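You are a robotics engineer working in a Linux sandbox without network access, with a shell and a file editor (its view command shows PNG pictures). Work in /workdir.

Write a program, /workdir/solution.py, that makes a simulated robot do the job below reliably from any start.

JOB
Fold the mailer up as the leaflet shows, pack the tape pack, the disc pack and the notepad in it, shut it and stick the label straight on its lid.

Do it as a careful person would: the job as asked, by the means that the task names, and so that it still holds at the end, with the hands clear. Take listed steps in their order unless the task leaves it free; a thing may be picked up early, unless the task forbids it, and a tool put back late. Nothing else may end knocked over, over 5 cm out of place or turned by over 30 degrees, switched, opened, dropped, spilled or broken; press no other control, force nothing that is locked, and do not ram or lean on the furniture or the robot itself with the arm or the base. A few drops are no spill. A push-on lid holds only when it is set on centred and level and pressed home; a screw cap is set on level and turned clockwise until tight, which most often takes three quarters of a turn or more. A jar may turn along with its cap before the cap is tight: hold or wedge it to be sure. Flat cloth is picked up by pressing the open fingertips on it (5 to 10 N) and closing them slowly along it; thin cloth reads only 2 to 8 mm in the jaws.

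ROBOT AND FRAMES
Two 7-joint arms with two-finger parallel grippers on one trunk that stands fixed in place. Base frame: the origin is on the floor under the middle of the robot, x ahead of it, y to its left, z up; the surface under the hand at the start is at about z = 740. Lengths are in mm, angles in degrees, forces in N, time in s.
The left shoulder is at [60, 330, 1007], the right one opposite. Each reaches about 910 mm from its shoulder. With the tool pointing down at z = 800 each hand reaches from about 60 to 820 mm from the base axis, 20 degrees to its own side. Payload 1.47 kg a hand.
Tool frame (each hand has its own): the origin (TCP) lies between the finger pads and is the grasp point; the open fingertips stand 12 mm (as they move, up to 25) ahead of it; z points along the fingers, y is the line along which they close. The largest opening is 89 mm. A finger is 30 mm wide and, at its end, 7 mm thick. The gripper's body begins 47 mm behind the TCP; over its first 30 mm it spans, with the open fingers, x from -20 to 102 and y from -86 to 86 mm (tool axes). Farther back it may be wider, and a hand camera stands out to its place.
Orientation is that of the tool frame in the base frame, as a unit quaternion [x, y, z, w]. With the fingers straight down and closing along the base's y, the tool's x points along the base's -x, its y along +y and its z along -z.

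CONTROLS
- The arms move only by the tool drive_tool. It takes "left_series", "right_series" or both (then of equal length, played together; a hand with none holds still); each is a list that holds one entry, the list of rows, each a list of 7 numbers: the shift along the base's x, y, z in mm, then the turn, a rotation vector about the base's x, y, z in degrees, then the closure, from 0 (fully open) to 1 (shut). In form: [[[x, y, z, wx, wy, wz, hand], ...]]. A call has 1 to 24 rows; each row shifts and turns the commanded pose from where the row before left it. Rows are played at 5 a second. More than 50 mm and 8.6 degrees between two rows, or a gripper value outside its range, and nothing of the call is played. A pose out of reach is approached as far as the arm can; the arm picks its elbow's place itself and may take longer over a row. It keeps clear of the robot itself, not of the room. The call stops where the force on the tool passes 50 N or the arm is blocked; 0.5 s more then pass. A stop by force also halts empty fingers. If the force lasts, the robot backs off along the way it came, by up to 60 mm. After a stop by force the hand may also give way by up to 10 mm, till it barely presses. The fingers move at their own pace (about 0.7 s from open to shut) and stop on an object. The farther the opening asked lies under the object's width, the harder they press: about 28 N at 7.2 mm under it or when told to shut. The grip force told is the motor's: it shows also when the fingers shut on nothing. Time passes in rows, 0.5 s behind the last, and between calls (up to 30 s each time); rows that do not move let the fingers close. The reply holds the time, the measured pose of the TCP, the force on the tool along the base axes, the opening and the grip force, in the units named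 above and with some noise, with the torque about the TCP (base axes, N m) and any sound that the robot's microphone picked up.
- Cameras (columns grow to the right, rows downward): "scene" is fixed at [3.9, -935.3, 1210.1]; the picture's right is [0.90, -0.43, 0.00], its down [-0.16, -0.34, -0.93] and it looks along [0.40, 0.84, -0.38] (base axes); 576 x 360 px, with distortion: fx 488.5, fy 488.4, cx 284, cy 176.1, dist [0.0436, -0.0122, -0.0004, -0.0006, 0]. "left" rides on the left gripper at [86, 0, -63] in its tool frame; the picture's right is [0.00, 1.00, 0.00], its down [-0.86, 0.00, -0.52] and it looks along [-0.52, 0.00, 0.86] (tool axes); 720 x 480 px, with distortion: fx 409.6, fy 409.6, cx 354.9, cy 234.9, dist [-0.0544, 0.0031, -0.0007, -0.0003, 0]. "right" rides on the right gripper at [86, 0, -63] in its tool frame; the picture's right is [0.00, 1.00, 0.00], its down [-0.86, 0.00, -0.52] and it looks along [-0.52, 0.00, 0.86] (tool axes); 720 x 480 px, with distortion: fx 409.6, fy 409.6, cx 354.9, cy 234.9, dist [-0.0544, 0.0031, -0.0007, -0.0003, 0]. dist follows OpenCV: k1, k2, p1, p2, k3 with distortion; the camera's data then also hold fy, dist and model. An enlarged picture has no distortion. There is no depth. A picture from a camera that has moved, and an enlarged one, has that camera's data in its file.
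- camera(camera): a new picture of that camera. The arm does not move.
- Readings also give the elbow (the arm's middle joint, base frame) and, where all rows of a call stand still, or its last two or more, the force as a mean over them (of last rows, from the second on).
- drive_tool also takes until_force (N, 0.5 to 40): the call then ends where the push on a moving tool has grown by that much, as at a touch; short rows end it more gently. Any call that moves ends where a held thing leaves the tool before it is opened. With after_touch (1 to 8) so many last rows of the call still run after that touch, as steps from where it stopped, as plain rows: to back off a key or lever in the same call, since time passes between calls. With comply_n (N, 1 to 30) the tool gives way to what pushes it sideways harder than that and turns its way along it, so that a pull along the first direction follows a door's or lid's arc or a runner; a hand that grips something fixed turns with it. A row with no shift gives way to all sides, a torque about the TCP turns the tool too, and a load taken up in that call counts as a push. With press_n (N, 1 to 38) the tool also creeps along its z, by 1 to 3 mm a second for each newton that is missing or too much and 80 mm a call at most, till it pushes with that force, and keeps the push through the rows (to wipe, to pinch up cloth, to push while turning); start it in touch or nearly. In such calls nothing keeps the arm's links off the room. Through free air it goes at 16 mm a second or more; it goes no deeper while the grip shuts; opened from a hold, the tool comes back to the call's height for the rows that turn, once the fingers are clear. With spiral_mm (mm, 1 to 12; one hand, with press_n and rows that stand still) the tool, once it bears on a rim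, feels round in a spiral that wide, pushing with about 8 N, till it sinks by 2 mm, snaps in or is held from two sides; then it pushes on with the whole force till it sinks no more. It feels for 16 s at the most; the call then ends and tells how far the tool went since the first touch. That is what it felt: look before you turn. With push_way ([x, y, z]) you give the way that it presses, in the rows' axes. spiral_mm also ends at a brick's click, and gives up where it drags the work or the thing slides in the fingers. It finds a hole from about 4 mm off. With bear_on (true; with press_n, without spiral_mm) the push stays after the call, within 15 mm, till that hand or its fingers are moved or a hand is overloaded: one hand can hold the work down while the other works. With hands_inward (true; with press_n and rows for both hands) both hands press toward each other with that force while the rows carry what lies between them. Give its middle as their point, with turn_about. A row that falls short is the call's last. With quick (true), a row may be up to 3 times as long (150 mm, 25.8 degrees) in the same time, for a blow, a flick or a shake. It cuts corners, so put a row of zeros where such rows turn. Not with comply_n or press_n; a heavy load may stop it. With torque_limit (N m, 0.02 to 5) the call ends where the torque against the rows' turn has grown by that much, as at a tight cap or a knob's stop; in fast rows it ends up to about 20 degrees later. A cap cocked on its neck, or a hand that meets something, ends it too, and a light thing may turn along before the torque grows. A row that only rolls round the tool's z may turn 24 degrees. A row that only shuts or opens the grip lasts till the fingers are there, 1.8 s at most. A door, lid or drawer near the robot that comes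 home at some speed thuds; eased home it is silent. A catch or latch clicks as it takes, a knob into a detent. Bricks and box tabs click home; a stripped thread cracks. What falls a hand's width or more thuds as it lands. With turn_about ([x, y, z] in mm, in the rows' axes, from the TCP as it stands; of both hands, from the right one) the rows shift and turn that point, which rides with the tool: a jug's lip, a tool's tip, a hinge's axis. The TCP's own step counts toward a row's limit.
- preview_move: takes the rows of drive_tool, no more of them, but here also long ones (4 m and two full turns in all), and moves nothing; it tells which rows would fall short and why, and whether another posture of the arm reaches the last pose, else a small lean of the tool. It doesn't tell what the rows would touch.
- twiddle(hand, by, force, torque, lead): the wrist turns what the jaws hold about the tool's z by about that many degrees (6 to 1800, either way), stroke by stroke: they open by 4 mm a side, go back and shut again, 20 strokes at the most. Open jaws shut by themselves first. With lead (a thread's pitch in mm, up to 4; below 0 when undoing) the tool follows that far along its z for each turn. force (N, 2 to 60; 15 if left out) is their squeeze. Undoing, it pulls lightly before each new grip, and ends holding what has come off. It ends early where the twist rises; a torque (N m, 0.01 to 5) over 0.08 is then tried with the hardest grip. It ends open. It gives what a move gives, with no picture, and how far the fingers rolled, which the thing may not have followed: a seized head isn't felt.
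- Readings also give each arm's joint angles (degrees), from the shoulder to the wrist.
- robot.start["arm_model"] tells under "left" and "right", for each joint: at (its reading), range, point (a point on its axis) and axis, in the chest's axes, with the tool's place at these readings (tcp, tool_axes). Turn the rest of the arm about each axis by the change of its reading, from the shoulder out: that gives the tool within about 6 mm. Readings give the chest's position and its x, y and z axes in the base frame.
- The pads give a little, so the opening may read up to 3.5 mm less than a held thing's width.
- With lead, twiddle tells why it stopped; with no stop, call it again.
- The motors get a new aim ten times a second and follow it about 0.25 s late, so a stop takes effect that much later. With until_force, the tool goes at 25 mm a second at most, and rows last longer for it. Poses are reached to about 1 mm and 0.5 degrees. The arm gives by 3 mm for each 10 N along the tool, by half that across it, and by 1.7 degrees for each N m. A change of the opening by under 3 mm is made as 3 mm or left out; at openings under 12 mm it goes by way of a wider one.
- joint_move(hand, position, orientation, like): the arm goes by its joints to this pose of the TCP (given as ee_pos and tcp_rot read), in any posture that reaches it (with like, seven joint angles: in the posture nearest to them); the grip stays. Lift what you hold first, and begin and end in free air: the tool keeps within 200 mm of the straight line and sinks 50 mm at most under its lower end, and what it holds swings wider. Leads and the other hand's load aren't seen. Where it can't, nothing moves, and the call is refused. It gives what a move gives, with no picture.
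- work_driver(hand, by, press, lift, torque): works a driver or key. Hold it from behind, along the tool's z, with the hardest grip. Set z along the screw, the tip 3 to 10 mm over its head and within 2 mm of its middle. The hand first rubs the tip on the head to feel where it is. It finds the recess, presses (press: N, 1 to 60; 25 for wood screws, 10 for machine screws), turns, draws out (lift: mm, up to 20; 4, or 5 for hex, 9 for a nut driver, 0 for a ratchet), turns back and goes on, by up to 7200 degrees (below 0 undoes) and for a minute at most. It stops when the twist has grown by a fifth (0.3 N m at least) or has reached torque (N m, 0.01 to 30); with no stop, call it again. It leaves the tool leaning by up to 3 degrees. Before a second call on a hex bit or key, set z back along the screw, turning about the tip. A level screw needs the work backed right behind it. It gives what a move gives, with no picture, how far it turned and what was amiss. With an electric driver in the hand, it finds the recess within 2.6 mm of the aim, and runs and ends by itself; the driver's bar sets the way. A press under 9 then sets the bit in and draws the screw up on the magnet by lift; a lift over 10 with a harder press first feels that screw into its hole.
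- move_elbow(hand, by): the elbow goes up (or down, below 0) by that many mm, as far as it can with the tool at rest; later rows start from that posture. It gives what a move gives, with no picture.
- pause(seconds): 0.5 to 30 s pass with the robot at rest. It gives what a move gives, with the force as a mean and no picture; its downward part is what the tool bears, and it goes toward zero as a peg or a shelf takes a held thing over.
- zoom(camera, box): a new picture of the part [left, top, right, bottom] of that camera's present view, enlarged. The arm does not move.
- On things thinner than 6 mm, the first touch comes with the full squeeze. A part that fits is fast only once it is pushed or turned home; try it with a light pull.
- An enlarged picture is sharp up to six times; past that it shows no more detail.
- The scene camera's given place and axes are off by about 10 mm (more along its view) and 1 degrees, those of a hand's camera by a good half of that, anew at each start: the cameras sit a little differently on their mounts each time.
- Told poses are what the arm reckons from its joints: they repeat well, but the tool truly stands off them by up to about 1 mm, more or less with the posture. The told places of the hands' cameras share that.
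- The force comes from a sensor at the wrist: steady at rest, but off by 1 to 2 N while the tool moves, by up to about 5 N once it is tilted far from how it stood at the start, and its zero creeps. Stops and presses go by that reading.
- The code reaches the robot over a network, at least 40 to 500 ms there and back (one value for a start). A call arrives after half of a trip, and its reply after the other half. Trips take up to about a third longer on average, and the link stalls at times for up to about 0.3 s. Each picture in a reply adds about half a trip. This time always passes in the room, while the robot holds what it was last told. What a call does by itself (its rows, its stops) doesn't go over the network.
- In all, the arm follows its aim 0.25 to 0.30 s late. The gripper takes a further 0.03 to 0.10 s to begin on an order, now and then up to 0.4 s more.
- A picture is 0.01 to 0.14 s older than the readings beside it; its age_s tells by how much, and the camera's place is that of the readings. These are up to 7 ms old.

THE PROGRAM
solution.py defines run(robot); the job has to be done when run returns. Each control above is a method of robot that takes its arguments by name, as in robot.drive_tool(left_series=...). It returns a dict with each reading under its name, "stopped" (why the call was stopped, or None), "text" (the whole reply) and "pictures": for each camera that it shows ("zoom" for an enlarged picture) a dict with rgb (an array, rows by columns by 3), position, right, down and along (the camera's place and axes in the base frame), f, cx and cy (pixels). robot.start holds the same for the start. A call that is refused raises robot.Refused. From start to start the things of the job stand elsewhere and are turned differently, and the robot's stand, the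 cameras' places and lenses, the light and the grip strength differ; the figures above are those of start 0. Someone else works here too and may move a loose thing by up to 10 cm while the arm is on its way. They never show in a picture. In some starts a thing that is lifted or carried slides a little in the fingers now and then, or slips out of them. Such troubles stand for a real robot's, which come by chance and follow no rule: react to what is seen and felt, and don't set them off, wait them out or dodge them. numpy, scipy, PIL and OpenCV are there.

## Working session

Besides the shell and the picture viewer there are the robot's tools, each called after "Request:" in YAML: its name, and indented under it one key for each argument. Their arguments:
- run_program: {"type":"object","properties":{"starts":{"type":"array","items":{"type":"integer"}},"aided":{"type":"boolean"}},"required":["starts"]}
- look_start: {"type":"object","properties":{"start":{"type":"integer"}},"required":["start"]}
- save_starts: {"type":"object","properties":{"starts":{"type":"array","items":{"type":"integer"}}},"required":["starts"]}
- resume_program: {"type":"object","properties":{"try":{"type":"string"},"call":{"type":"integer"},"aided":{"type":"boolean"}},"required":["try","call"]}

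Start 0 reads:
time: 0.0
left_ee_pos: [432.8, 163.3, 1031.3]
left_tcp_rot: [0.0, 1.0, 0.0, 0.0]
left_wrist_force: [0.0, 0.0, 0.0]
left_torque: [0.0, 0.0, 0.0]
left_grip_width: 88.8
left_grasp_force: 0.0
left_joint angles: [39.6, -14.0, -13.9, 120.5, -3.5, 73.1, -152.9]
left_elbow: [50.9, 353.1, 1304.0]
right_ee_pos: [446.3, -121.9, 1045.7]
right_tcp_rot: [-0.001, 1.0, 0.0, 0.0]
right_wrist_force: [0.0, 0.0, 0.0]
right_torque: [0.0, 0.0, 0.0]
right_grip_width: 88.8
right_grasp_force: 0.1
right_joint angles: [42.9, -8.1, -13.5, 112.6, -2.0, 75.3, -150.1]
right_elbow: [75.1, -332.9, 1304.2]
chest position: [0.1, 0.0, 1007.0]
chest axes: [[1.0, 0.0, 0.0], [0.0, 1.0, 0.0], [0.0, 0.0, 1.0]]
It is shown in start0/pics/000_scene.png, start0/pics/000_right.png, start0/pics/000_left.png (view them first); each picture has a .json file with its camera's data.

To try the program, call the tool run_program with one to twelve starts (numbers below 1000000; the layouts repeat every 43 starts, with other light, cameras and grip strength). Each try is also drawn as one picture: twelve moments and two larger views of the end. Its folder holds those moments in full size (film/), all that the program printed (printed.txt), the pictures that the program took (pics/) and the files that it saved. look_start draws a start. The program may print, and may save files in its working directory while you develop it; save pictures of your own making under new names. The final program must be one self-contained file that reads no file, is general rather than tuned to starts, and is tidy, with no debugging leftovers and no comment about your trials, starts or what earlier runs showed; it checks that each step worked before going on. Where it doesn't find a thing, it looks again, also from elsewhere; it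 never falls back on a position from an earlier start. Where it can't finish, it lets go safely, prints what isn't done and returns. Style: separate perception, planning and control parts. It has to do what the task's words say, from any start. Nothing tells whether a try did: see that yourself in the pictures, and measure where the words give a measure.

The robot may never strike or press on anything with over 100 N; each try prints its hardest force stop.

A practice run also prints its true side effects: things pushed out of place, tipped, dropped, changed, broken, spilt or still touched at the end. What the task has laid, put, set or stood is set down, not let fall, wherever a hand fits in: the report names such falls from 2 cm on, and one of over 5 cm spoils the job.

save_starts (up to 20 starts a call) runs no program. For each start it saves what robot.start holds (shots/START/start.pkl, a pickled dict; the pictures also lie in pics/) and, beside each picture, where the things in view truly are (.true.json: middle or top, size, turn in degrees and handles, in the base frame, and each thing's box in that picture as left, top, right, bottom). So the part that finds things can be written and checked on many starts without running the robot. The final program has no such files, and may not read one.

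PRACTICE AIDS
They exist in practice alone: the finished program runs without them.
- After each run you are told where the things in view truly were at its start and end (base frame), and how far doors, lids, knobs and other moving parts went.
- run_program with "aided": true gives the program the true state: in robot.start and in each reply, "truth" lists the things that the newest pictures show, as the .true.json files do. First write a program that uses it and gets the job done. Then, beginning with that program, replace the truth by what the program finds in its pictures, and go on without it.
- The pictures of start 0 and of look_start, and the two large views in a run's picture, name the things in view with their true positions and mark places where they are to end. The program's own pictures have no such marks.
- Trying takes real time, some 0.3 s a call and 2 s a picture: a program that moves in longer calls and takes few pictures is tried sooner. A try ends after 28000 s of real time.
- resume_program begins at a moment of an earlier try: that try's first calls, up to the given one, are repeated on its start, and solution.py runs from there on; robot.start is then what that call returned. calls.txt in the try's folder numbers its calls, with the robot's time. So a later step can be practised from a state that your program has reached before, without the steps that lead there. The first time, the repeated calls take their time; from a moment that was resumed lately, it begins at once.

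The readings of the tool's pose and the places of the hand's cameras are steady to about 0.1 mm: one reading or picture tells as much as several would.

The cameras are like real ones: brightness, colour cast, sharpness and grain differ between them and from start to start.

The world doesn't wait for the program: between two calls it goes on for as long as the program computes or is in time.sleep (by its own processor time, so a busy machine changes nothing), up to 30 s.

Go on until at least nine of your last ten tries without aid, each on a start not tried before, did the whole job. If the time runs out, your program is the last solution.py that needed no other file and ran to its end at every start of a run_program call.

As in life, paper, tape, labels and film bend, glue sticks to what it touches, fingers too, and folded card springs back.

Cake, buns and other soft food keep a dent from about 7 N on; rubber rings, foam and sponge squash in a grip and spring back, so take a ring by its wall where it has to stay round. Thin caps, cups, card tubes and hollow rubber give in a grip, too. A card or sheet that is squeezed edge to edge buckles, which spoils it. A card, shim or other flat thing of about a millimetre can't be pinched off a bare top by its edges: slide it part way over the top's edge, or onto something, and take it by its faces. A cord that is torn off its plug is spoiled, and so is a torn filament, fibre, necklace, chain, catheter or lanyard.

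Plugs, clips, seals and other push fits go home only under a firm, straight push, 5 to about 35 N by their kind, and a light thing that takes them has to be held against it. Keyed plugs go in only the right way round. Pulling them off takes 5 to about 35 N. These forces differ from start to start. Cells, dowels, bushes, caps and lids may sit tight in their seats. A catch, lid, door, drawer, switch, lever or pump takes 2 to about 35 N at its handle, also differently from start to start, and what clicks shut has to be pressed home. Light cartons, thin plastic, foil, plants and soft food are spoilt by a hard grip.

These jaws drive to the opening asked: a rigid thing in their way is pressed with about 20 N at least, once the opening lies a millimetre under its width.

```bash
cd /workdir; ls -laR . | head -50; cat start0/pics/*.json; nproc; free -g; python3 -V
```

```text
.:
total 16
drwxr-xr-x  4 agent agent 4096 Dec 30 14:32 .
drwxr-xr-x 22 root  root  4096 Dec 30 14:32 ..
drwxr-xr-x  2 agent agent 4096 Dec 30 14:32 pics
drwxr-xr-x  3 agent agent 4096 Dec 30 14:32 start0

./pics:
total 8
drwxr-xr-x 2 agent agent 4096 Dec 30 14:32 .
drwxr-xr-x 4 agent agent 4096 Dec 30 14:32 ..

./start0:
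total 12
drwxr-xr-x 3 agent agent 4096 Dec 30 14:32 .
drwxr-xr-x 4 agent agent 4096 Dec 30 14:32 ..
drwxr-xr-x 2 agent agent 4096 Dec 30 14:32 pics

./start0/pics:
total 1232
drwxr-xr-x 2 agent agent   4096 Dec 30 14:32 .
drwxr-xr-x 3 agent agent   4096 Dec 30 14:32 ..
-rw-r--r-- 1 agent agent    272 Jan  1  1970 000_left.json
-rw-r--r-- 1 agent agent 456668 Jan  1  1970 000_left.png
-rw-r--r-- 1 agent agent    274 Jan  1  1970 000_right.json
-rw-r--r-- 1 agent agent 463933 Jan  1  1970 000_right.png
-rw-r--r-- 1 agent agent    275 Jan  1  1970 000_scene.json
-rw-r--r-- 1 agent agent 311411 Jan  1  1970 000_scene.png
{"position": [347.0, 164.1, 1093.7], "right": [0.0007, 1.0, 0.0008], "down": [0.8556, -0.001, 0.5177], "along": [0.5177, 0.0003, -0.8556], "f": 409.6, "cx": 354.9, "cy": 234.9, "fy": 409.6, "dist": [-0.0544, 0.0031, -0.0007, -0.0003, 0], "model": "radial", "age_s": 0.036}{"position": [360.4, -121.8, 1109.2], "right": [-0.0001, 1.0, 0.0011], "down": [0.8556, -0.0004, 0.5177], "along": [0.5177, 0.001, -0.8556], "f": 409.6, "cx": 354.9, "cy": 234.9, "fy": 409.6, "dist": [-0.0544, 0.0031, -0.0007, -0.0003, 0], "model": "radial", "age_s": 0.019}{"position": [3.9, -935.3, 1210.1], "right": [0.9041, -0.4273, 0.0], "down": [-0.1608, -0.3402, -0.9265], "along": [0.3959, 0.8377, -0.3762], "f": 488.5, "cx": 284.0, "cy": 176.1, "fy": 488.4, "dist": [0.0436, -0.0122, -0.0004, -0.0006, 0], "model": "radial", "age_s": 0.086}2
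               total        used        free      shared  buff/cache   available
Mem:               3           0           3           0           0           3
Swap:              0           0           0
Python 3.13.15
```

View /workdir/start0/pics/000_scene.png

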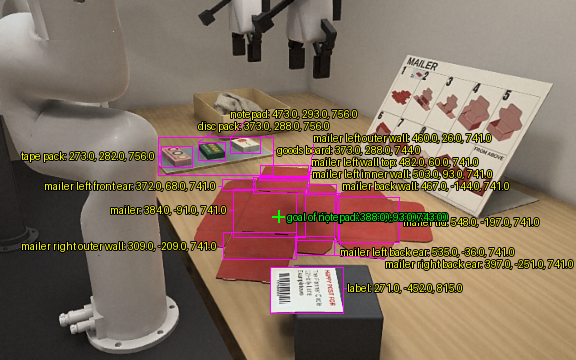

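View /workdir/start0/pics/000_right.png

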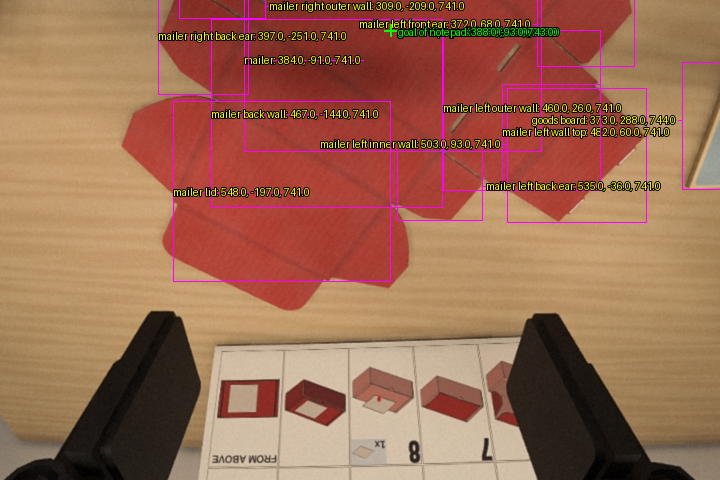

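View /workdir/start0/pics/000_left.png

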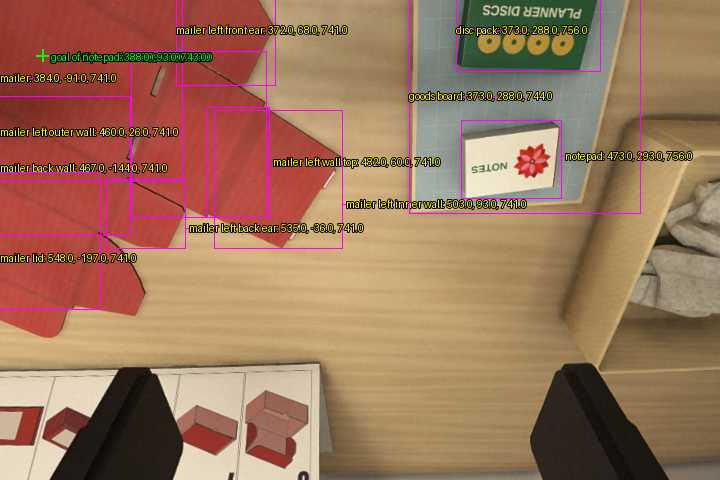

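Request:
save_starts:
  starts: [0,1,2,3,4,5,6,7,8,9,10,11,12,13,14,15,16,17,18,19]

```text
shots/0: start.pkl, pics/000_scene.true.json, pics/000_right.true.json, pics/000_left.true.json
shots/1: start.pkl, pics/000_scene.true.json, pics/000_right.true.json, pics/000_left.true.json
shots/2: start.pkl, pics/000_scene.true.json, pics/000_right.true.json, pics/000_left.true.json
shots/3: start.pkl, pics/000_scene.true.json, pics/000_right.true.json, pics/000_left.true.json
shots/4: start.pkl, pics/000_scene.true.json, pics/000_right.true.json, pics/000_left.true.json
shots/5: start.pkl, pics/000_scene.true.json, pics/000_right.true.json, pics/000_left.true.json
shots/6: start.pkl, pics/000_scene.true.json, pics/000_right.true.json, pics/000_left.true.json
shots/7: start.pkl, pics/000_scene.true.json, pics/000_right.true.json, pics/000_left.true.json
shots/8: start.pkl, pics/000_scene.true.json, pics/000_right.true.json, pics/000_left.true.json
shots/9: start.pkl, pics/000_scene.true.json, pics/000_right.true.json, pics/000_left.true.json
shots/10: start.pkl, pics/000_scene.true.json, pics/000_right.true.json, pics/000_left.true.json
shots/11: start.pkl, pics/000_scene.true.json, pics/000_right.true.json, pics/000_left.true.json
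shots/12: start.pkl, pics/000_scene.true.json, pics/000_right.true.json, pics/000_left.true.json
shots/13: start.pkl, pics/000_scene.true.json, pics/000_right.true.json, pics/000_left.true.json
shots/14: start.pkl, pics/000_scene.true.json, pics/000_right.true.json, pics/000_left.true.json
shots/15: start.pkl, pics/000_scene.true.json, pics/000_right.true.json, pics/000_left.true.json
shots/16: start.pkl, pics/000_scene.true.json, pics/000_right.true.json, pics/000_left.true.json
shots/17: start.pkl, pics/000_scene.true.json, pics/000_right.true.json, pics/000_left.true.json
shots/18: start.pkl, pics/000_scene.true.json, pics/000_right.true.json, pics/000_left.true.json
shots/19: start.pkl, pics/000_scene.true.json, pics/000_right.true.json, pics/000_left.true.json
```

```bash
cd /workdir; ls -R shots/0; python3 -c "
import json
for c in ['scene','right','left']:
    d=json.load(open(f'shots/0/pics/000_{c}.true.json'))
    print(c, type(d))
    if isinstance(d,list):
        for t in d: print(t)
    else:
        for k,v in d.items(): print(k,v)
"; python3 -c "
import pickle
d=pickle.load(open('/workdir/shots/0/start.pkl','rb'))
for k,v in d.items():
    if k=='pictures':
        for kk,vv in v.items(): print(kk,{a:(b if a!='rgb' else b.shape) for a,b in vv.items()})
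    else: print(k,':',v)
"; pip list 2>/dev/null
```

```text
shots/0:
pics
start.pkl

shots/0/pics:
000_left.json
000_left.png
000_left.true.json
000_right.json
000_right.png
000_right.true.json
000_scene.json
000_scene.png
000_scene.true.json
scene <class 'dict'>
time_s 0.0
things [{'name': 'mailer', 'centre': [384.0, -91.0, 741.0], 'size': [206.0, 123.0, 3.0], 'yaw': -123.0, 'tilt': 0, 'foot_top_z': [740.0, 743.0], 'box': [233, 189, 305, 237]}, {'name': 'tape pack', 'centre': [273.0, 282.0, 756.0], 'size': [110.0, 45.0, 17.0], 'yaw': -84.0, 'tilt': 0, 'foot_top_z': [748.0, 765.0], 'box': [161, 146, 192, 167]}, {'name': 'mailer inside', 'top': [388.0, -93.0, 743.0], 'size': [162.0, 96.0], 'yaw': -123.0}, {'name': 'disc pack', 'centre': [373.0, 288.0, 756.0], 'size': [90.0, 50.0, 16.0], 'yaw': -91.0, 'tilt': 0, 'foot_top_z': [748.0, 764.0], 'box': [198, 142, 225, 160]}, {'name': 'notepad', 'centre': [473.0, 293.0, 756.0], 'size': [75.0, 52.0, 17.0], 'yaw': -82.0, 'tilt': 0, 'foot_top_z': [748.0, 765.0], 'box': [230, 137, 260, 153]}, {'name': 'label', 'centre': [271.0, -452.0, 815.0], 'size': [100.0, 92.0, 0.0], 'yaw': -115.0, 'tilt': 0, 'foot_top_z': [814.0, 816.0], 'box': [270, 267, 343, 313]}, {'name': 'mailer back wall', 'centre': [467.0, -144.0, 741.0], 'moves': 'turns', 'axis': [-0.54, -0.84, 0.0], 'pivot': [436.0, -125.0, 741.0], 'now': -0.0, 'shut_open': [90.0, 0.0], 'box': [296, 193, 338, 240]}, {'name': 'mailer left inner wall', 'centre': [503.0, 93.0, 741.0], 'handles': [[518.0, 117.0, 741.0]], 'moves': 'turns', 'axis': [0.84, -0.54, 0.0], 'pivot': [484.0, 63.0, 741.0], 'now': 0.0, 'shut_open': [90.0, 0.0], 'box': [260, 165, 308, 179]}, {'name': 'mailer left front ear', 'centre': [372.0, 68.0, 741.0], 'handles': [[387.0, 85.0, 741.0]], 'moves': 'turns', 'axis':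 [0.84, -0.54, 0.0], 'pivot': [355.0, 46.0, 741.0], 'now': -0.0, 'shut_open': [90.0, 0.0], 'box': [222, 179, 255, 190]}, {'name': 'mailer left wall top', 'centre': [482.0, 60.0, 741.0], 'moves': 'turns', 'axis': [0.84, -0.54, 0.0], 'pivot': [480.0, 57.0, 741.0], 'now': 0.0, 'shut_open': [90.0, 0.0], 'box': [259, 176, 307, 180]}, {'name': 'goods board', 'centre': [373.0, 288.0, 744.0], 'size': [160.0, 300.0, 8.0], 'yaw': -87.0, 'tilt': 0, 'foot_top_z': [740.0, 748.0], 'box': [158, 137, 273, 175]}, {'name': 'mailer left outer wall', 'centre': [460.0, 26.0, 741.0], 'moves': 'turns', 'axis': [0.84, -0.54, 0.0], 'pivot': [440.0, -4.0, 741.0], 'now': 0.0, 'shut_open': [90.0, 0.0], 'box': [253, 177, 309, 193]}, {'name': 'mailer left back ear', 'centre': [535.0, -36.0, 741.0], 'handles': [[543.0, -16.0, 741.0]], 'moves': 'turns', 'axis': [0.84, -0.54, 0.0], 'pivot': [522.0, -61.0, 741.0], 'now': 0.0, 'shut_open': [90.0, 0.0], 'box': [307, 184, 336, 195]}, {'name': 'mailer lid', 'centre': [548.0, -197.0, 741.0], 'moves': 'turns', 'axis': [-0.54, -0.84, 0.0], 'pivot': [498.0, -164.0, 741.0], 'now': -0.0, 'shut_open': [90.0, 0.0], 'box': [334, 197, 399, 242]}, {'name': 'mailer right back ear', 'centre': [397.0, -251.0, 741.0], 'handles': [[382.0, -267.0, 741.0]], 'moves': 'turns', 'axis': [-0.84, 0.54, 0.0], 'pivot': [413.0, -229.0, 741.0], 'now': 0.0, 'shut_open': [90.0, 0.0], 'box': [295, 236, 334, 255]}, {'name': 'mailer right outer wall', 'centre': [309.0, -209.0, 741.0], 'moves': 'turns', 'axis': [-0.84, 0.54, 0.0], 'pivot': [329.0, -178.0, 741.0], 'now': 0.0, 'shut_open': [90.0, 0.0], 'box': [223, 232, 296, 259]}]
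right <class 'dict'>
time_s 0.0
things [{'name': 'mailer', 'centre': [384.0, -91.0, 741.0], 'size': [206.0, 123.0, 3.0], 'yaw': -123.0, 'tilt': 0, 'foot_top_z': [740.0, 743.0], 'box': [244, -25, 541, 151]}, {'name': 'tape pack', 'centre': [273.0, 282.0, 756.0], 'size': [110.0, 45.0, 17.0], 'yaw': -84.0, 'tilt': 0, 'foot_top_z': [748.0, 765.0]}, {'name': 'mailer inside', 'top': [388.0, -93.0, 743.0], 'size': [162.0, 96.0], 'yaw': -123.0}, {'name': 'disc pack', 'centre': [373.0, 288.0, 756.0], 'size': [90.0, 50.0, 16.0], 'yaw': -91.0, 'tilt': 0, 'foot_top_z': [748.0, 764.0]}, {'name': 'notepad', 'centre': [473.0, 293.0, 756.0], 'size': [75.0, 52.0, 17.0], 'yaw': -82.0, 'tilt': 0, 'foot_top_z': [748.0, 765.0]}, {'name': 'label', 'centre': [271.0, -452.0, 815.0], 'size': [100.0, 92.0, 0.0], 'yaw': -115.0, 'tilt': 0, 'foot_top_z': [814.0, 816.0]}, {'name': 'mailer back wall', 'centre': [467.0, -144.0, 741.0], 'moves': 'turns', 'axis': [-0.54, -0.84, 0.0], 'pivot': [436.0, -125.0, 741.0], 'now': -0.0, 'shut_open': [90.0, 0.0], 'box': [211, 19, 442, 207]}, {'name': 'mailer left inner wall', 'centre': [503.0, 93.0, 741.0], 'handles': [[518.0, 117.0, 741.0]], 'moves': 'turns', 'axis': [0.84, -0.54, 0.0], 'pivot': [484.0, 63.0, 741.0], 'now': 0.0, 'shut_open': [90.0, 0.0], 'box': [507, 88, 646, 222]}, {'name': 'mailer left front ear', 'centre': [372.0, 68.0, 741.0], 'handles': [[387.0, 85.0, 741.0]], 'moves': 'turns', 'axis': [0.84, -0.54, 0.0], 'pivot': [355.0, 46.0, 741.0], 'now': -0.0, 'shut_open': [90.0, 0.0], 'box': [537, -23, 634, 66]}, {'name': 'mailer left wall top', 'centre': [482.0, 60.0, 741.0], 'moves': 'turns', 'axis': [0.84, -0.54, 0.0], 'pivot': [480.0, 57.0, 741.0], 'now': 0.0, 'shut_open': [90.0, 0.0], 'box': [502, 84, 600, 190]}, {'name': 'goods board', 'centre':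 [373.0, 288.0, 744.0], 'size': [160.0, 300.0, 8.0], 'yaw': -87.0, 'tilt': 0, 'foot_top_z': [740.0, 748.0], 'box': [682, 62, 733, 189]}, {'name': 'mailer left outer wall', 'centre': [460.0, 26.0, 741.0], 'moves': 'turns', 'axis': [0.84, -0.54, 0.0], 'pivot': [440.0, -4.0, 741.0], 'now': 0.0, 'shut_open': [90.0, 0.0], 'box': [443, 30, 600, 190]}, {'name': 'mailer left back ear', 'centre': [535.0, -36.0, 741.0], 'handles': [[543.0, -16.0, 741.0]], 'moves': 'turns', 'axis': [0.84, -0.54, 0.0], 'pivot': [522.0, -61.0, 741.0], 'now': 0.0, 'shut_open': [90.0, 0.0], 'box': [397, 151, 482, 220]}, {'name': 'mailer lid', 'centre': [548.0, -197.0, 741.0], 'moves': 'turns', 'axis': [-0.54, -0.84, 0.0], 'pivot': [498.0, -164.0, 741.0], 'now': -0.0, 'shut_open': [90.0, 0.0], 'box': [173, 101, 390, 281]}, {'name': 'mailer right back ear', 'centre': [397.0, -251.0, 741.0], 'handles': [[382.0, -267.0, 741.0]], 'moves': 'turns', 'axis': [-0.84, 0.54, 0.0], 'pivot': [413.0, -229.0, 741.0], 'now': 0.0, 'shut_open': [90.0, 0.0], 'box': [158, -18, 248, 94]}, {'name': 'mailer right outer wall', 'centre': [309.0, -209.0, 741.0], 'moves': 'turns', 'axis': [-0.84, 0.54, 0.0], 'pivot': [329.0, -178.0, 741.0], 'now': 0.0, 'shut_open': [90.0, 0.0], 'box': [179, -26, 265, 18]}]
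left <class 'dict'>
time_s 0.0
things [{'name': 'mailer', 'centre': [384.0, -91.0, 741.0], 'size': [206.0, 123.0, 3.0], 'yaw': -123.0, 'tilt': 0, 'foot_top_z': [740.0, 743.0], 'box': [-24, -24, 182, 181]}, {'name': 'tape pack', 'centre': [273.0, 282.0, 756.0], 'size': [110.0, 45.0, 17.0], 'yaw': -84.0, 'tilt': 0, 'foot_top_z': [748.0, 765.0]}, {'name': 'mailer inside', 'top': [388.0, -93.0, 743.0], 'size': [162.0, 96.0], 'yaw': -123.0}, {'name': 'disc pack', 'centre': [373.0, 288.0, 756.0], 'size': [90.0, 50.0, 16.0], 'yaw': -91.0, 'tilt': 0, 'foot_top_z': [748.0, 764.0], 'box': [456, -10, 600, 71]}, {'name': 'notepad', 'centre': [473.0, 293.0, 756.0], 'size': [75.0, 52.0, 17.0], 'yaw': -82.0, 'tilt': 0, 'foot_top_z': [748.0, 765.0], 'box': [461, 120, 561, 198]}, {'name': 'label', 'centre': [271.0, -452.0, 815.0], 'size': [100.0, 92.0, 0.0], 'yaw': -115.0, 'tilt': 0, 'foot_top_z': [814.0, 816.0]}, {'name': 'mailer back wall', 'centre': [467.0, -144.0, 741.0], 'moves': 'turns', 'axis': [-0.54, -0.84, 0.0], 'pivot': [436.0, -125.0, 741.0], 'now': -0.0, 'shut_open': [90.0, 0.0], 'box': [-24, 96, 130, 235]}, {'name': 'mailer left inner wall', 'centre': [503.0, 93.0, 741.0], 'handles': [[518.0, 117.0, 741.0]], 'moves': 'turns', 'axis': [0.84, -0.54, 0.0], 'pivot': [484.0, 63.0, 741.0], 'now': 0.0, 'shut_open': [90.0, 0.0], 'box': [214, 110, 342, 248]}, {'name': 'mailer left front ear', 'centre': [372.0, 68.0, 741.0], 'handles': [[387.0, 85.0, 741.0]], 'moves': 'turns', 'axis': [0.84, -0.54, 0.0], 'pivot': [355.0, 46.0, 741.0], 'now': -0.0, 'shut_open': [90.0, 0.0], 'box': [176, -26, 275, 85]}, {'name': 'mailer left wall top', 'centre': [482.0, 60.0, 741.0], 'moves': 'turns', 'axis': [0.84, -0.54, 0.0], 'pivot': [480.0, 57.0, 741.0], 'now': 0.0, 'shut_open': [90.0, 0.0], 'box':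 [207, 107, 269, 217]}, {'name': 'goods board', 'centre': [373.0, 288.0, 744.0], 'size': [160.0, 300.0, 8.0], 'yaw': -87.0, 'tilt': 0, 'foot_top_z': [740.0, 748.0], 'box': [409, -26, 640, 213]}, {'name': 'mailer left outer wall', 'centre': [460.0, 26.0, 741.0], 'moves': 'turns', 'axis': [0.84, -0.54, 0.0], 'pivot': [440.0, -4.0, 741.0], 'now': 0.0, 'shut_open': [90.0, 0.0], 'box': [131, 51, 266, 217]}, {'name': 'mailer left back ear', 'centre': [535.0, -36.0, 741.0], 'handles': [[543.0, -16.0, 741.0]], 'moves': 'turns', 'axis': [0.84, -0.54, 0.0], 'pivot': [522.0, -61.0, 741.0], 'now': 0.0, 'shut_open': [90.0, 0.0], 'box': [107, 179, 185, 248]}, {'name': 'mailer lid', 'centre': [548.0, -197.0, 741.0], 'moves': 'turns', 'axis': [-0.54, -0.84, 0.0], 'pivot': [498.0, -164.0, 741.0], 'now': -0.0, 'shut_open': [90.0, 0.0], 'box': [-24, 172, 100, 309]}, {'name': 'mailer right back ear', 'centre': [397.0, -251.0, 741.0], 'handles': [[382.0, -267.0, 741.0]], 'moves': 'turns', 'axis': [-0.84, 0.54, 0.0], 'pivot': [413.0, -229.0, 741.0], 'now': 0.0, 'shut_open': [90.0, 0.0]}, {'name': 'mailer right outer wall', 'centre': [309.0, -209.0, 741.0], 'moves': 'turns', 'axis': [-0.84, 0.54, 0.0], 'pivot': [329.0, -178.0, 741.0], 'now': 0.0, 'shut_open': [90.0, 0.0]}]
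stopped : None
text : time: 0.0
left_ee_pos: [432.8, 163.3, 1031.3]
left_tcp_rot: [0.0, 1.0, 0.0, 0.0]
left_wrist_force: [0.0, 0.0, 0.0]
left_torque: [0.0, 0.0, 0.0]
left_grip_width: 88.8
left_grasp_force: 0.0
left_joint angles: [39.6, -14.0, -13.9, 120.5, -3.5, 73.1, -152.9]
left_elbow: [50.9, 353.1, 1304.0]
right_ee_pos: [446.3, -121.9, 1045.7]
right_tcp_rot: [-0.001, 1.0, 0.0, 0.0]
right_wrist_force: [0.0, 0.0, 0.0]
right_torque: [0.0, 0.0, 0.0]
right_grip_width: 88.8
right_grasp_force: 0.1
right_joint angles: [42.9, -8.1, -13.5, 112.6, -2.0, 75.3, -150.1]
right_elbow: [75.1, -332.9, 1304.2]
chest position: [0.1, 0.0, 1007.0]
chest axes: [[1.0, 0.0, 0.0], [0.0, 1.0, 0.0], [0.0, 0.0, 1.0]]
time : 0.0
left_ee_pos : [432.8, 163.3, 1031.3]
left_tcp_rot : [0.0, 1.0, 0.0, 0.0]
left_wrist_force : [0.0, 0.0, 0.0]
left_torque : [0.0, 0.0, 0.0]
left_grip_width : 88.8
left_grasp_force : 0.0
left_joint angles : [39.6, -14.0, -13.9, 120.5, -3.5, 73.1, -152.9]
left_elbow : [50.9, 353.1, 1304.0]
right_ee_pos : [446.3, -121.9, 1045.7]
right_tcp_rot : [-0.001, 1.0, 0.0, 0.0]
right_wrist_force : [0.0, 0.0, 0.0]
right_torque : [0.0, 0.0, 0.0]
right_grip_width : 88.8
right_grasp_force : 0.1
right_joint angles : [42.9, -8.1, -13.5, 112.6, -2.0, 75.3, -150.1]
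right_elbow : [75.1, -332.9, 1304.2]
chest position : [0.1, 0.0, 1007.0]
chest axes : [[1.0, 0.0, 0.0], [0.0, 1.0, 0.0], [0.0, 0.0, 1.0]]
scene {'position': array([   3.9, -935.3, 1210.1]), 'right': array([ 0.9041, -0.4273,  0.    ]), 'down': array([-0.1608, -0.3402, -0.9265]), 'along': array([ 0.3959,  0.8377, -0.3762]), 'f': 488.5, 'cx': 284.0, 'cy': 176.1, 'fy': 488.4, 'dist': array([ 0.0436, -0.0122, -0.0004, -0.0006,  0.    ]), 'model': 'radial', 'age_s': 0.086, 'rgb': (360, 576, 3)}
right {'position': array([ 360.4, -121.8, 1109.2]), 'right': array([-1.0e-04,  1.0e+00,  1.1e-03]), 'down': array([ 8.556e-01, -4.000e-04,  5.177e-01]), 'along': array([ 0.5177,  0.001 , -0.8556]), 'f': 409.6, 'cx': 354.9, 'cy': 234.9, 'fy': 409.6, 'dist': array([-0.0544,  0.0031, -0.0007, -0.0003,  0.    ]), 'model': 'radial', 'age_s': 0.019, 'rgb': (480, 720, 3)}
left {'position': array([ 347. ,  164.1, 1093.7]), 'right': array([7.e-04, 1.e+00, 8.e-04]), 'down': array([ 0.8556, -0.001 ,  0.5177]), 'along': array([ 5.177e-01,  3.000e-04, -8.556e-01]), 'f': 409.6, 'cx': 354.9, 'cy': 234.9, 'fy': 409.6, 'dist': array([-0.0544,  0.0031, -0.0007, -0.0003,  0.    ]), 'model': 'radial', 'age_s': 0.036, 'rgb': (480, 720, 3)}
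arm_model : {'left': {'at': [39.64, -14.02, -13.93, 120.55, -3.5, 73.09, -152.86], 'range': [[-175.0, 175.0], [-116.0, 118.0], [-175.0, 175.0], [-3.0, 181.0], [-175.0, 175.0], [-95.0, 178.0], [-175.0, 175.0]], 'point': [[60.0, 330.0, 0.0], [60.0, 330.0, 0.0], [5.3, 375.3, 284.3], [51.5, 353.5, 296.6], [365.3, 198.0, 271.1], [365.3, 198.0, 271.1], [433.0, 163.4, 174.2]], 'axis': [[0.0, 0.0, -1.0], [0.6379, 0.7701, 0.0], [0.1866, -0.1546, -0.9702], [0.4393, 0.8965, -0.0583], [-0.8517, 0.4362, 0.2905], [0.4559, 0.89, 0.0], [-0.0004, 0.0002, 1.0]], 'slides': [False, False, False, False, False, False, False], 'tcp': [433.0, 163.3, 24.4], 'tool_axes': [[-1.0, -0.0003, -0.0004], [-0.0003, 1.0, -0.0002], [0.0004, -0.0002, -1.0]]}, 'right': {'at': [42.86, -8.11, -13.5, 112.59, -1.98, 75.3, -150.07], 'range': [[-175.0, 175.0], [-116.0, 118.0], [-175.0, 175.0], [-3.0, 181.0], [-175.0, 175.0], [-95.0, 178.0], [-175.0, 175.0]], 'point': [[60.0, -330.0, 0.0], [60.0, -330.0, 0.0], [29.7, -358.1, 290.1], [75.1, -332.7, 297.3], [380.4, -159.7, 285.4], [380.4, -159.7, 285.4], [446.2, -121.7, 188.4]], 'axis': [[0.0, 0.0, 1.0], [-0.6802, 0.7331, 0.0], [-0.1035, -0.096, 0.99], [-0.492, 0.87, 0.033], [0.8379, 0.4834, -0.2536], [-0.4998, 0.8661, -0.0004], [0.0005, -0.0002, -1.0]], 'slides': [False, False, False, False, False, False, False], 'tcp': [446.3, -121.7, 38.6], 'tool_axes': [[-1.0, -0.001, -0.0005], [-0.001, 1.0, -0.0002], [0.0005, -0.0002, -1.0]]}}
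```

Request:
save_starts:
  starts: [20,21,22,23,24,25,26,27,28,29,30,31,32,33,34,35,36,37,38,39]

```text
shots/20: start.pkl, pics/000_scene.true.json, pics/000_right.true.json, pics/000_left.true.json
shots/21: start.pkl, pics/000_scene.true.json, pics/000_right.true.json, pics/000_left.true.json
shots/22: start.pkl, pics/000_scene.true.json, pics/000_right.true.json, pics/000_left.true.json
shots/23: start.pkl, pics/000_scene.true.json, pics/000_right.true.json, pics/000_left.true.json
shots/24: start.pkl, pics/000_scene.true.json, pics/000_right.true.json, pics/000_left.true.json
shots/25: start.pkl, pics/000_scene.true.json, pics/000_right.true.json, pics/000_left.true.json
shots/26: start.pkl, pics/000_scene.true.json, pics/000_right.true.json, pics/000_left.true.json
shots/27: start.pkl, pics/000_scene.true.json, pics/000_right.true.json, pics/000_left.true.json
shots/28: start.pkl, pics/000_scene.true.json, pics/000_right.true.json, pics/000_left.true.json
shots/29: start.pkl, pics/000_scene.true.json, pics/000_right.true.json, pics/000_left.true.json
shots/30: start.pkl, pics/000_scene.true.json, pics/000_right.true.json, pics/000_left.true.json
shots/31: start.pkl, pics/000_scene.true.json, pics/000_right.true.json, pics/000_left.true.json
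shots/32: start.pkl, pics/000_scene.true.json, pics/000_right.true.json, pics/000_left.true.json
shots/33: start.pkl, pics/000_scene.true.json, pics/000_right.true.json, pics/000_left.true.json
shots/34: start.pkl, pics/000_scene.true.json, pics/000_right.true.json, pics/000_left.true.json
shots/35: start.pkl, pics/000_scene.true.json, pics/000_right.true.json, pics/000_left.true.json
shots/36: start.pkl, pics/000_scene.true.json, pics/000_right.true.json, pics/000_left.true.json
shots/37: start.pkl, pics/000_scene.true.json, pics/000_right.true.json, pics/000_left.true.json
shots/38: start.pkl, pics/000_scene.true.json, pics/000_right.true.json, pics/000_left.true.json
shots/39: start.pkl, pics/000_scene.true.json, pics/000_right.true.json, pics/000_left.true.json
```

Request:
save_starts:
  starts: [40,41,42,43,44]

```text
shots/40: start.pkl, pics/000_scene.true.json, pics/000_right.true.json, pics/000_left.true.json
shots/41: start.pkl, pics/000_scene.true.json, pics/000_right.true.json, pics/000_left.true.json
shots/42: start.pkl, pics/000_scene.true.json, pics/000_right.true.json, pics/000_left.true.json
shots/43: start.pkl, pics/000_scene.true.json, pics/000_right.true.json, pics/000_left.true.json
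shots/44: start.pkl, pics/000_scene.true.json, pics/000_right.true.json, pics/000_left.true.json
```

```bash
cd /workdir; mkdir -p dev v; python3 -c "
import json,pickle,cv2,numpy as np
for s in range(45):
    d=json.load(open(f'shots/{s}/pics/000_scene.true.json'))['things']
    T={t['name']:t for t in d}
    st=pickle.load(open(f'shots/{s}/start.pkl','rb'))
    f=lambda n:(f\"{T[n]['centre']} {T[n]['size']} {T[n]['yaw']:.0f}\" if n in T else '-').replace('.0','')
    print(s,'M',f('mailer'),'in',T.get('mailer inside',{}).get('size'),'| L',f('label'),'| B',f('goods board'), st['pictures']['scene']['position'])
ims=[pickle.load(open(f'shots/{s}/start.pkl','rb'))['pictures']['scene']['rgb'] for s in range(45)]
for k in range(0,45,12):
    a=ims[k:k+12]
    while len(a)<12:a.append(np.zeros_like(ims[0]))
    a=[cv2.resize(x,(576,360)) for x in a]
    m=np.vstack([np.hstack(a[i*3:i*3+3]) for i in range(4)])
    cv2.imwrite(f'v/m{k}.png',m[...,::-1])
"
```

```text
0 M [384, -91, 741] [206, 123, 3] -123 in [162.0, 96.0] | L [271, -452, 815] [100, 92, 0] -115 | B [373, 288, 744] [160, 300, 8] -87 [   3.9 -935.3 1210.1]
1 M [487, -132, 741] [206, 123, 3] -102 in [162.0, 96.0] | L [397, -486, 815] [100, 92, 0] -72 | B [554, 234, 744] [160, 300, 8] 92 [  381.3 -1021.9  1239.6]
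2 M [331, -155, 741] [206, 123, 3] -100 in [162.0, 96.0] | L [366, -468, 815] [100, 92, 0] -107 | B - [  215.2 -1029.6  1109.1]
3 M [389, -164, 741] [206, 123, 3] -60 in [162.0, 96.0] | L [345, -534, 815] [100, 92, 0] -73 | B [402, 235, 744] [160, 300, 8] -91 [  113.3 -1041.3  1224.9]
4 M [543, -29, 741] [206, 123, 3] -111 in [162.0, 96.0] | L [501, -437, 815] [100, 92, 0] -70 | B [484, 389, 744] [160, 300, 8] 3 [ 251.1 -925.1 1203.6]
5 M [486, -121, 741] [206, 123, 3] -93 in [162.0, 96.0] | L [393, -451, 815] [100, 92, 0] -116 | B [520, 284, 744] [160, 300, 8] -94 [  405.  -1014.3  1192.2]
6 M [386, -85, 741] [206, 123, 3] -103 in [162.0, 96.0] | L [377, -443, 815] [100, 92, 0] -102 | B [419, 290, 744] [160, 300, 8] -90 [  19.1 -934.6 1165.3]
7 M [559, -56, 741] [206, 123, 3] -82 in [162.0, 96.0] | L [534, -423, 815] [100, 92, 0] -109 | B - [  67.1  655.9 1278.6]
8 M [474, -205, 741] [206, 123, 3] -100 in [162.0, 96.0] | L [425, -569, 815] [100, 92, 0] -102 | B [476, 174, 744] [160, 300, 8] -92 [   52.5 -1038.2  1091.5]
9 M [345, -67, 741] [206, 123, 3] -99 in [162.0, 96.0] | L [335, -440, 815] [100, 92, 0] -64 | B [386, 336, 744] [160, 300, 8] -91 [  68.5 -910.2 1219.9]
10 M [461, -155, 741] [206, 123, 3] -94 in [162.0, 96.0] | L [443, -549, 815] [100, 92, 0] -86 | B [440, 195, 744] [160, 300, 8] -90 [  212.8 -1080.4  1150.6]
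11 M [356, -39, 741] [206, 123, 3] -116 in [162.0, 96.0] | L [258, -399, 815] [100, 92, 0] -98 | B [392, 339, 744] [160, 300, 8] -87 [  253.8 -1299.1  1415.3]
12 M [359, -32, 741] [206, 123, 3] -70 in [162.0, 96.0] | L [441, -392, 815] [100, 92, 0] -106 | B [450, 350, 744] [160, 300, 8] -90 [  26.7 -856.3 1231.4]
13 M [348, -174, 741] [206, 123, 3] -85 in [162.0, 96.0] | L [347, -544, 815] [100, 92, 0] -127 | B [462, 186, 744] [160, 300, 8] -92 [   66.9 -1011.   1208.9]
14 M [440, -104, 741] [206, 123, 3] -134 in [162.0, 96.0] | L [404, -469, 815] [100, 92, 0] -120 | B [388, 243, 744] [160, 300, 8] -88 [ -16.5 -912.8 1223.7]
15 M [517, -209, 741] [206, 123, 3] -68 in [162.0, 96.0] | L [453, -561, 815] [100, 92, 0] -113 | B [490, 188, 744] [160, 300, 8] -87 [ -71.  -942.9 1124.9]
16 M [349, -86, 741] [206, 123, 3] -66 in [162.0, 96.0] | L [263, -345, 815] [100, 92, 0] -105 | B [382, 254, 744] [160, 300, 8] -90 [  19.6 -863.5 1241.7]
17 M [518, -71, 741] [206, 123, 3] -120 in [162.0, 96.0] | L [473, -413, 815] [100, 92, 0] -83 | B [462, 295, 744] [160, 300, 8] -90 [ 196.9 -964.  1054.1]
18 M [511, -35, 741] [206, 123, 3] -103 in [162.0, 96.0] | L [512, -397, 815] [100, 92, 0] -74 | B [552, 343, 744] [160, 300, 8] -89 [ 169.  -877.4 1155.5]
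19 M [509, -59, 741] [206, 123, 3] -111 in [162.0, 96.0] | L [539, -392, 815] [100, 92, 0] -84 | B [535, 333, 744] [160, 300, 8] -93 [ 179.5 -908.4 1110.9]
20 M [407, -138, 741] [206, 123, 3] -62 in [162.0, 96.0] | L [434, -459, 815] [100, 92, 0] -83 | B [418, 239, 744] [160, 300, 8] -92 [  -51.2 -1223.8  1448.3]
21 M [462, -11, 741] [206, 123, 3] -62 in [162.0, 96.0] | L [381, -377, 815] [100, 92, 0] -86 | B [573, 338, 744] [160, 300, 8] -90 [ 537.8 -994.9 1186.4]
22 M [567, -62, 741] [206, 123, 3] -122 in [162.0, 96.0] | L [479, -413, 815] [100, 92, 0] -61 | B [583, 337, 744] [160, 300, 8] 93 [  128.6 -1232.1  1225. ]
23 M [470, -27, 741] [206, 123, 3] -61 in [162.0, 96.0] | L [383, -402, 815] [100, 92, 0] -81 | B - [   59.3 -1215.   1266.3]
24 M [395, -53, 741] [206, 123, 3] -80 in [162.0, 96.0] | L [408, -418, 815] [100, 92, 0] -90 | B [455, 289, 744] [160, 300, 8] -89 [  438.3 -1286.6  1450.6]
25 M [398, -43, 741] [206, 123, 3] -107 in [162.0, 96.0] | L [369, -386, 815] [100, 92, 0] -102 | B - [ -61.6  796.3 1130.9]
26 M [346, -105, 741] [206, 123, 3] -100 in [162.0, 96.0] | L [356, -460, 815] [100, 92, 0] -87 | B [406, 290, 744] [160, 300, 8] -87 [   33.7 -1238.2  1409.8]
27 M [374, -43, 741] [206, 123, 3] -83 in [162.0, 96.0] | L [342, -416, 815] [100, 92, 0] -77 | B [405, 340, 744] [160, 300, 8] -89 [  98.1 -945.5 1164.7]
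28 M [394, -74, 741] [206, 123, 3] -119 in [162.0, 96.0] | L [345, -400, 815] [100, 92, 0] -110 | B [423, 289, 744] [160, 300, 8] -90 [   2.7 -919.4 1117. ]
29 M [351, -157, 741] [206, 123, 3] -58 in [162.0, 96.0] | L [306, -452, 815] [100, 92, 0] -115 | B [414, 241, 744] [160, 300, 8] -89 [  93.9 -975.  1166.7]
30 M [459, -111, 741] [206, 123, 3] -82 in [162.0, 96.0] | L [359, -534, 815] [100, 92, 0] -64 | B [502, 244, 744] [160, 300, 8] -90 [  282.9 -1051.7  1240.2]
31 M [484, -40, 741] [206, 123, 3] -88 in [162.0, 96.0] | L [353, -404, 815] [100, 92, 0] -123 | B - [  34.7 -918.  1149.7]
32 M [436, -67, 741] [206, 123, 3] -66 in [162.0, 96.0] | L [331, -408, 815] [100, 92, 0] -58 | B [445, 340, 744] [160, 300, 8] -90 [ 126.9 -945.1 1062.5]
33 M [424, -73, 741] [206, 123, 3] -128 in [162.0, 96.0] | L [368, -459, 815] [100, 92, 0] -114 | B [547, 289, 744] [160, 300, 8] 87 [ 263.1 -999.2 1190.2]
34 M [400, -21, 741] [206, 123, 3] -79 in [162.0, 96.0] | L [294, -399, 815] [100, 92, 0] -93 | B [412, 336, 744] [160, 300, 8] -95 [ 289.7 -918.6 1294.5]
35 M [449, -31, 741] [206, 123, 3] -54 in [162.0, 96.0] | L [312, -352, 815] [100, 92, 0] -105 | B [460, 324, 744] [160, 300, 8] -97 [ 305.8 -915.8 1225.6]
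36 M [461, 4, 741] [206, 123, 3] -97 in [162.0, 96.0] | L [422, -345, 815] [100, 92, 0] -122 | B [466, 368, 744] [160, 300, 8] -87 [ 200.8 -883.1 1174.7]
37 M [367, -143, 741] [206, 123, 3] -83 in [162.0, 96.0] | L [309, -459, 815] [100, 92, 0] -100 | B [373, 230, 744] [160, 300, 8] -88 [  92.7 -978.6 1201. ]
38 M [388, -76, 741] [206, 123, 3] -58 in [162.0, 96.0] | L [279, -464, 815] [100, 92, 0] -125 | B [385, 281, 744] [160, 300, 8] -89 [  337.8 -1043.   1230.1]
39 M [363, 7, 741] [206, 123, 3] -88 in [162.0, 96.0] | L [263, -344, 815] [100, 92, 0] -74 | B [407, 386, 744] [160, 300, 8] -88 [  214.1 -1290.   1149.1]
40 M [375, -20, 741] [206, 123, 3] -95 in [162.0, 96.0] | L [446, -373, 815] [100, 92, 0] -68 | B [452, 331, 744] [160, 300, 8] -97 [ 119.  -872.9 1104.6]
41 M [407, -55, 741] [206, 123, 3] -88 in [162.0, 96.0] | L [370, -405, 815] [100, 92, 0] -102 | B - [  43.4  788.5 1202.6]
42 M [408, -129, 741] [206, 123, 3] -102 in [162.0, 96.0] | L [420, -492, 815] [100, 92, 0] -96 | B [439, 240, 744] [160, 300, 8] -88 [  159.3 -1042.   1074. ]
43 M [384, -91, 741] [206, 123, 3] -123 in [162.0, 96.0] | L [271, -452, 815] [100, 92, 0] -115 | B [373, 288, 744] [160, 300, 8] -87 [  258.7 -1002.1  1227.6]
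44 M [487, -132, 741] [206, 123, 3] -102 in [162.0, 96.0] | L [397, -486, 815] [100, 92, 0] -72 | B [554, 234, 744] [160, 300, 8] 92 [  269.7 -1395.1  1146.3]
```

View /workdir/v/m0.png

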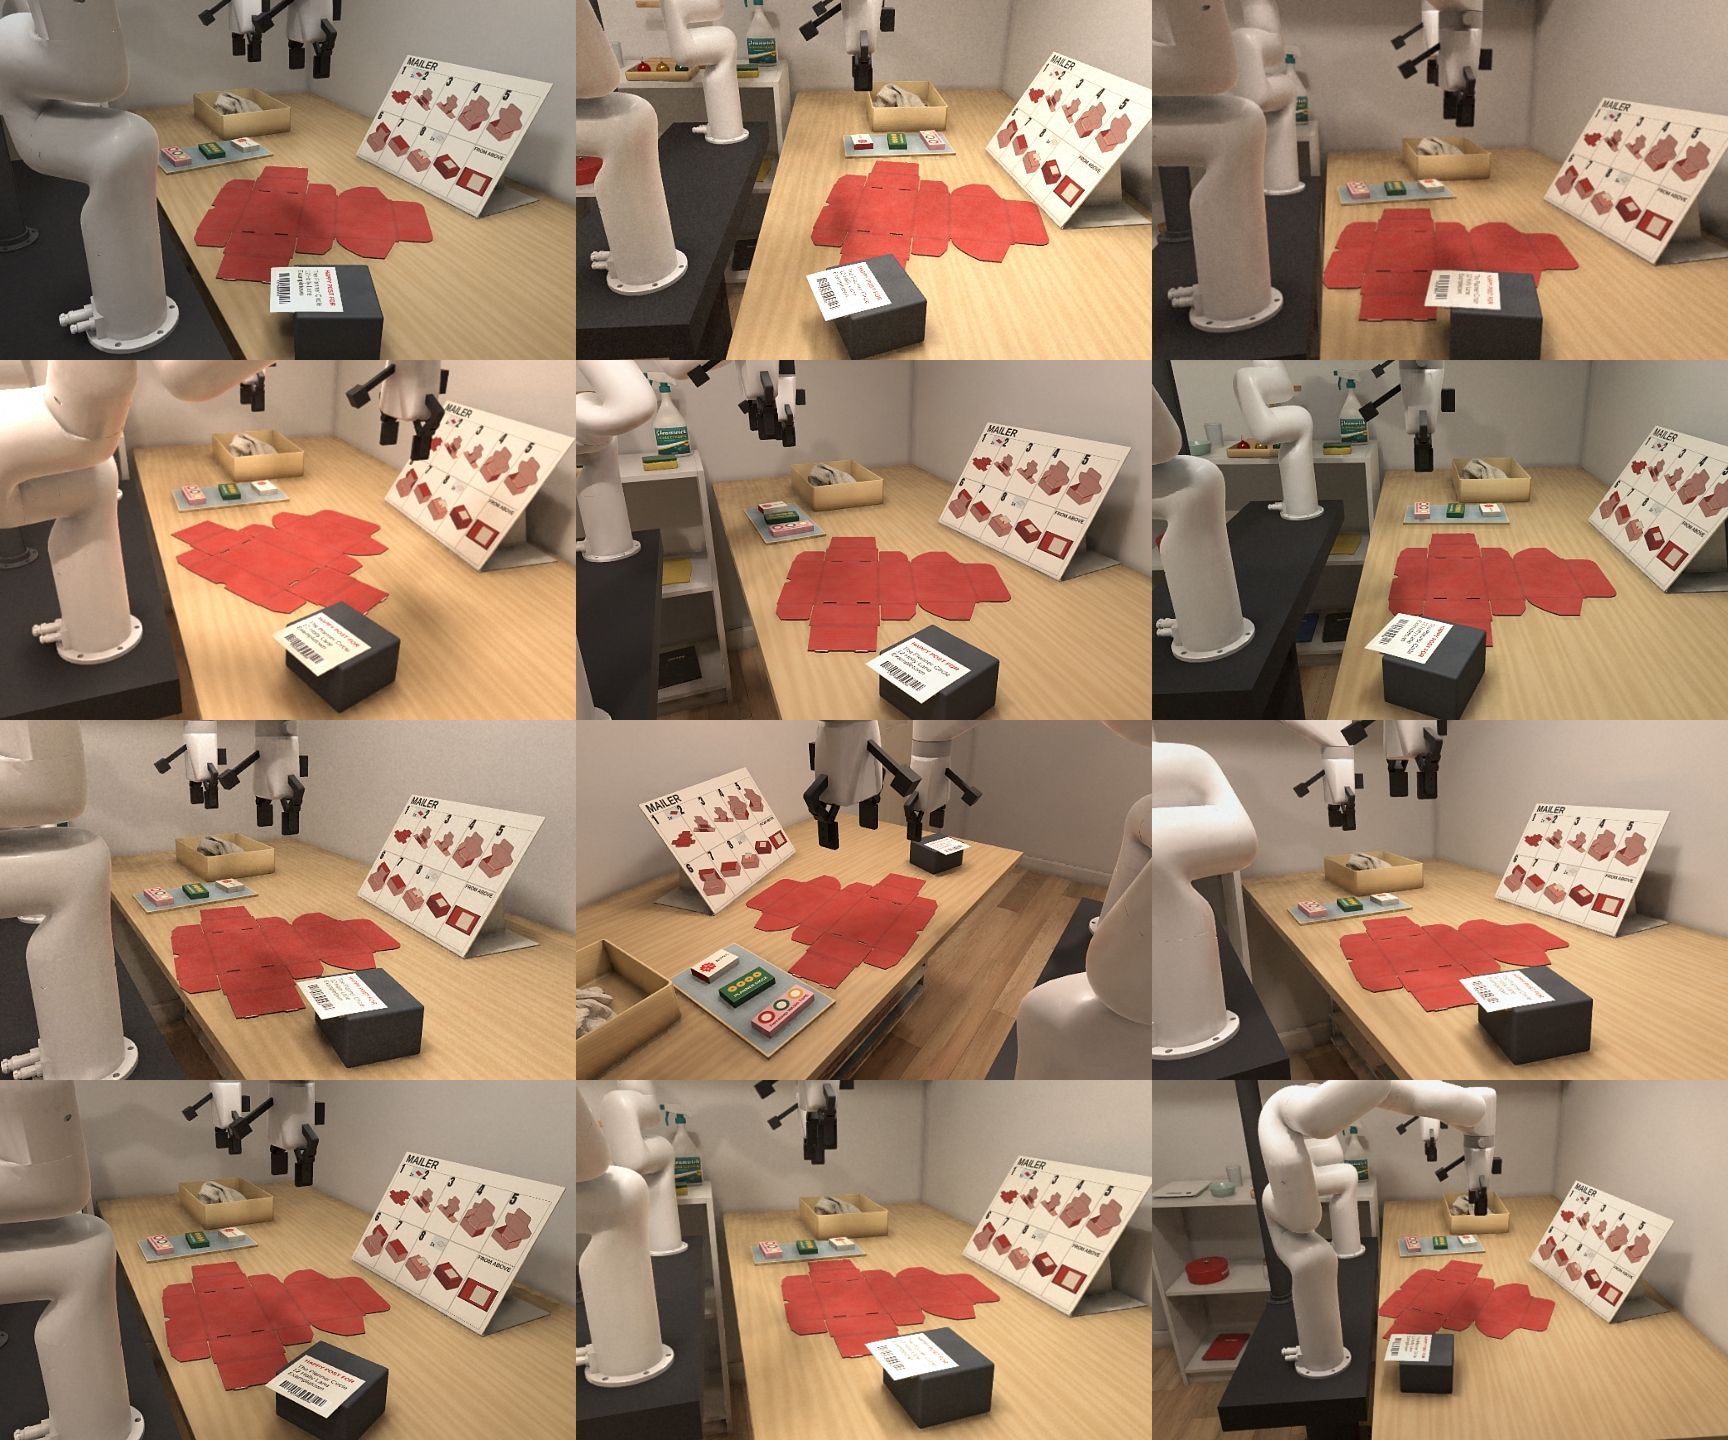

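```bash
cd /workdir; cat > solution.py <<'EOF'
import numpy as np, os, cv2, pickle
from scipy.spatial.transform import Rotation as R
def run(robot):
    print(os.getcwd(), os.listdir('.'))
    print([m for m in dir(robot) if not m.startswith('_')])
    for t in robot.start.get('truth',[]): print(t)
    def go(hand,pos,rot):
        r=robot.joint_move(hand=hand,position=list(map(float,pos)),orientation=list(rot.as_quat()))
        print(r['text'])
        return r
    down=R.from_quat([0,1,0,0])
    go('left',[400,400,1050],down)
    # camera straight down
    rot=R.from_euler('y',31.2,degrees=True)*down
    r=go('right',[430,-110,1100],rot)
    r=robot.camera(camera='right'); pickle.dump(r,open('top.pkl','wb'))
    for box in ([0,0,360,240],[360,0,720,240],[0,240,360,480],[360,240,720,480]):
        r=robot.zoom(camera='right',box=box)
    print({k:v for k,v in r['pictures']['zoom'].items() if k!='rgb'}, r['pictures']['zoom']['rgb'].shape)
    rot=R.from_euler('z',180,degrees=True)*down
    rot=R.from_euler('y',-30,degrees=True)*down
    r=go('right',[560,-130,1020],rot)
    r=robot.camera(camera='right')
    for box in ([120,80,360,240],[360,80,600,240],[120,220,360,380],[360,220,600,380]):
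        r=robot.zoom(camera='right',box=box)
    robot.zoom(camera='scene',box=[350,50,570,220])
EOF
```

```text
(no output)
```

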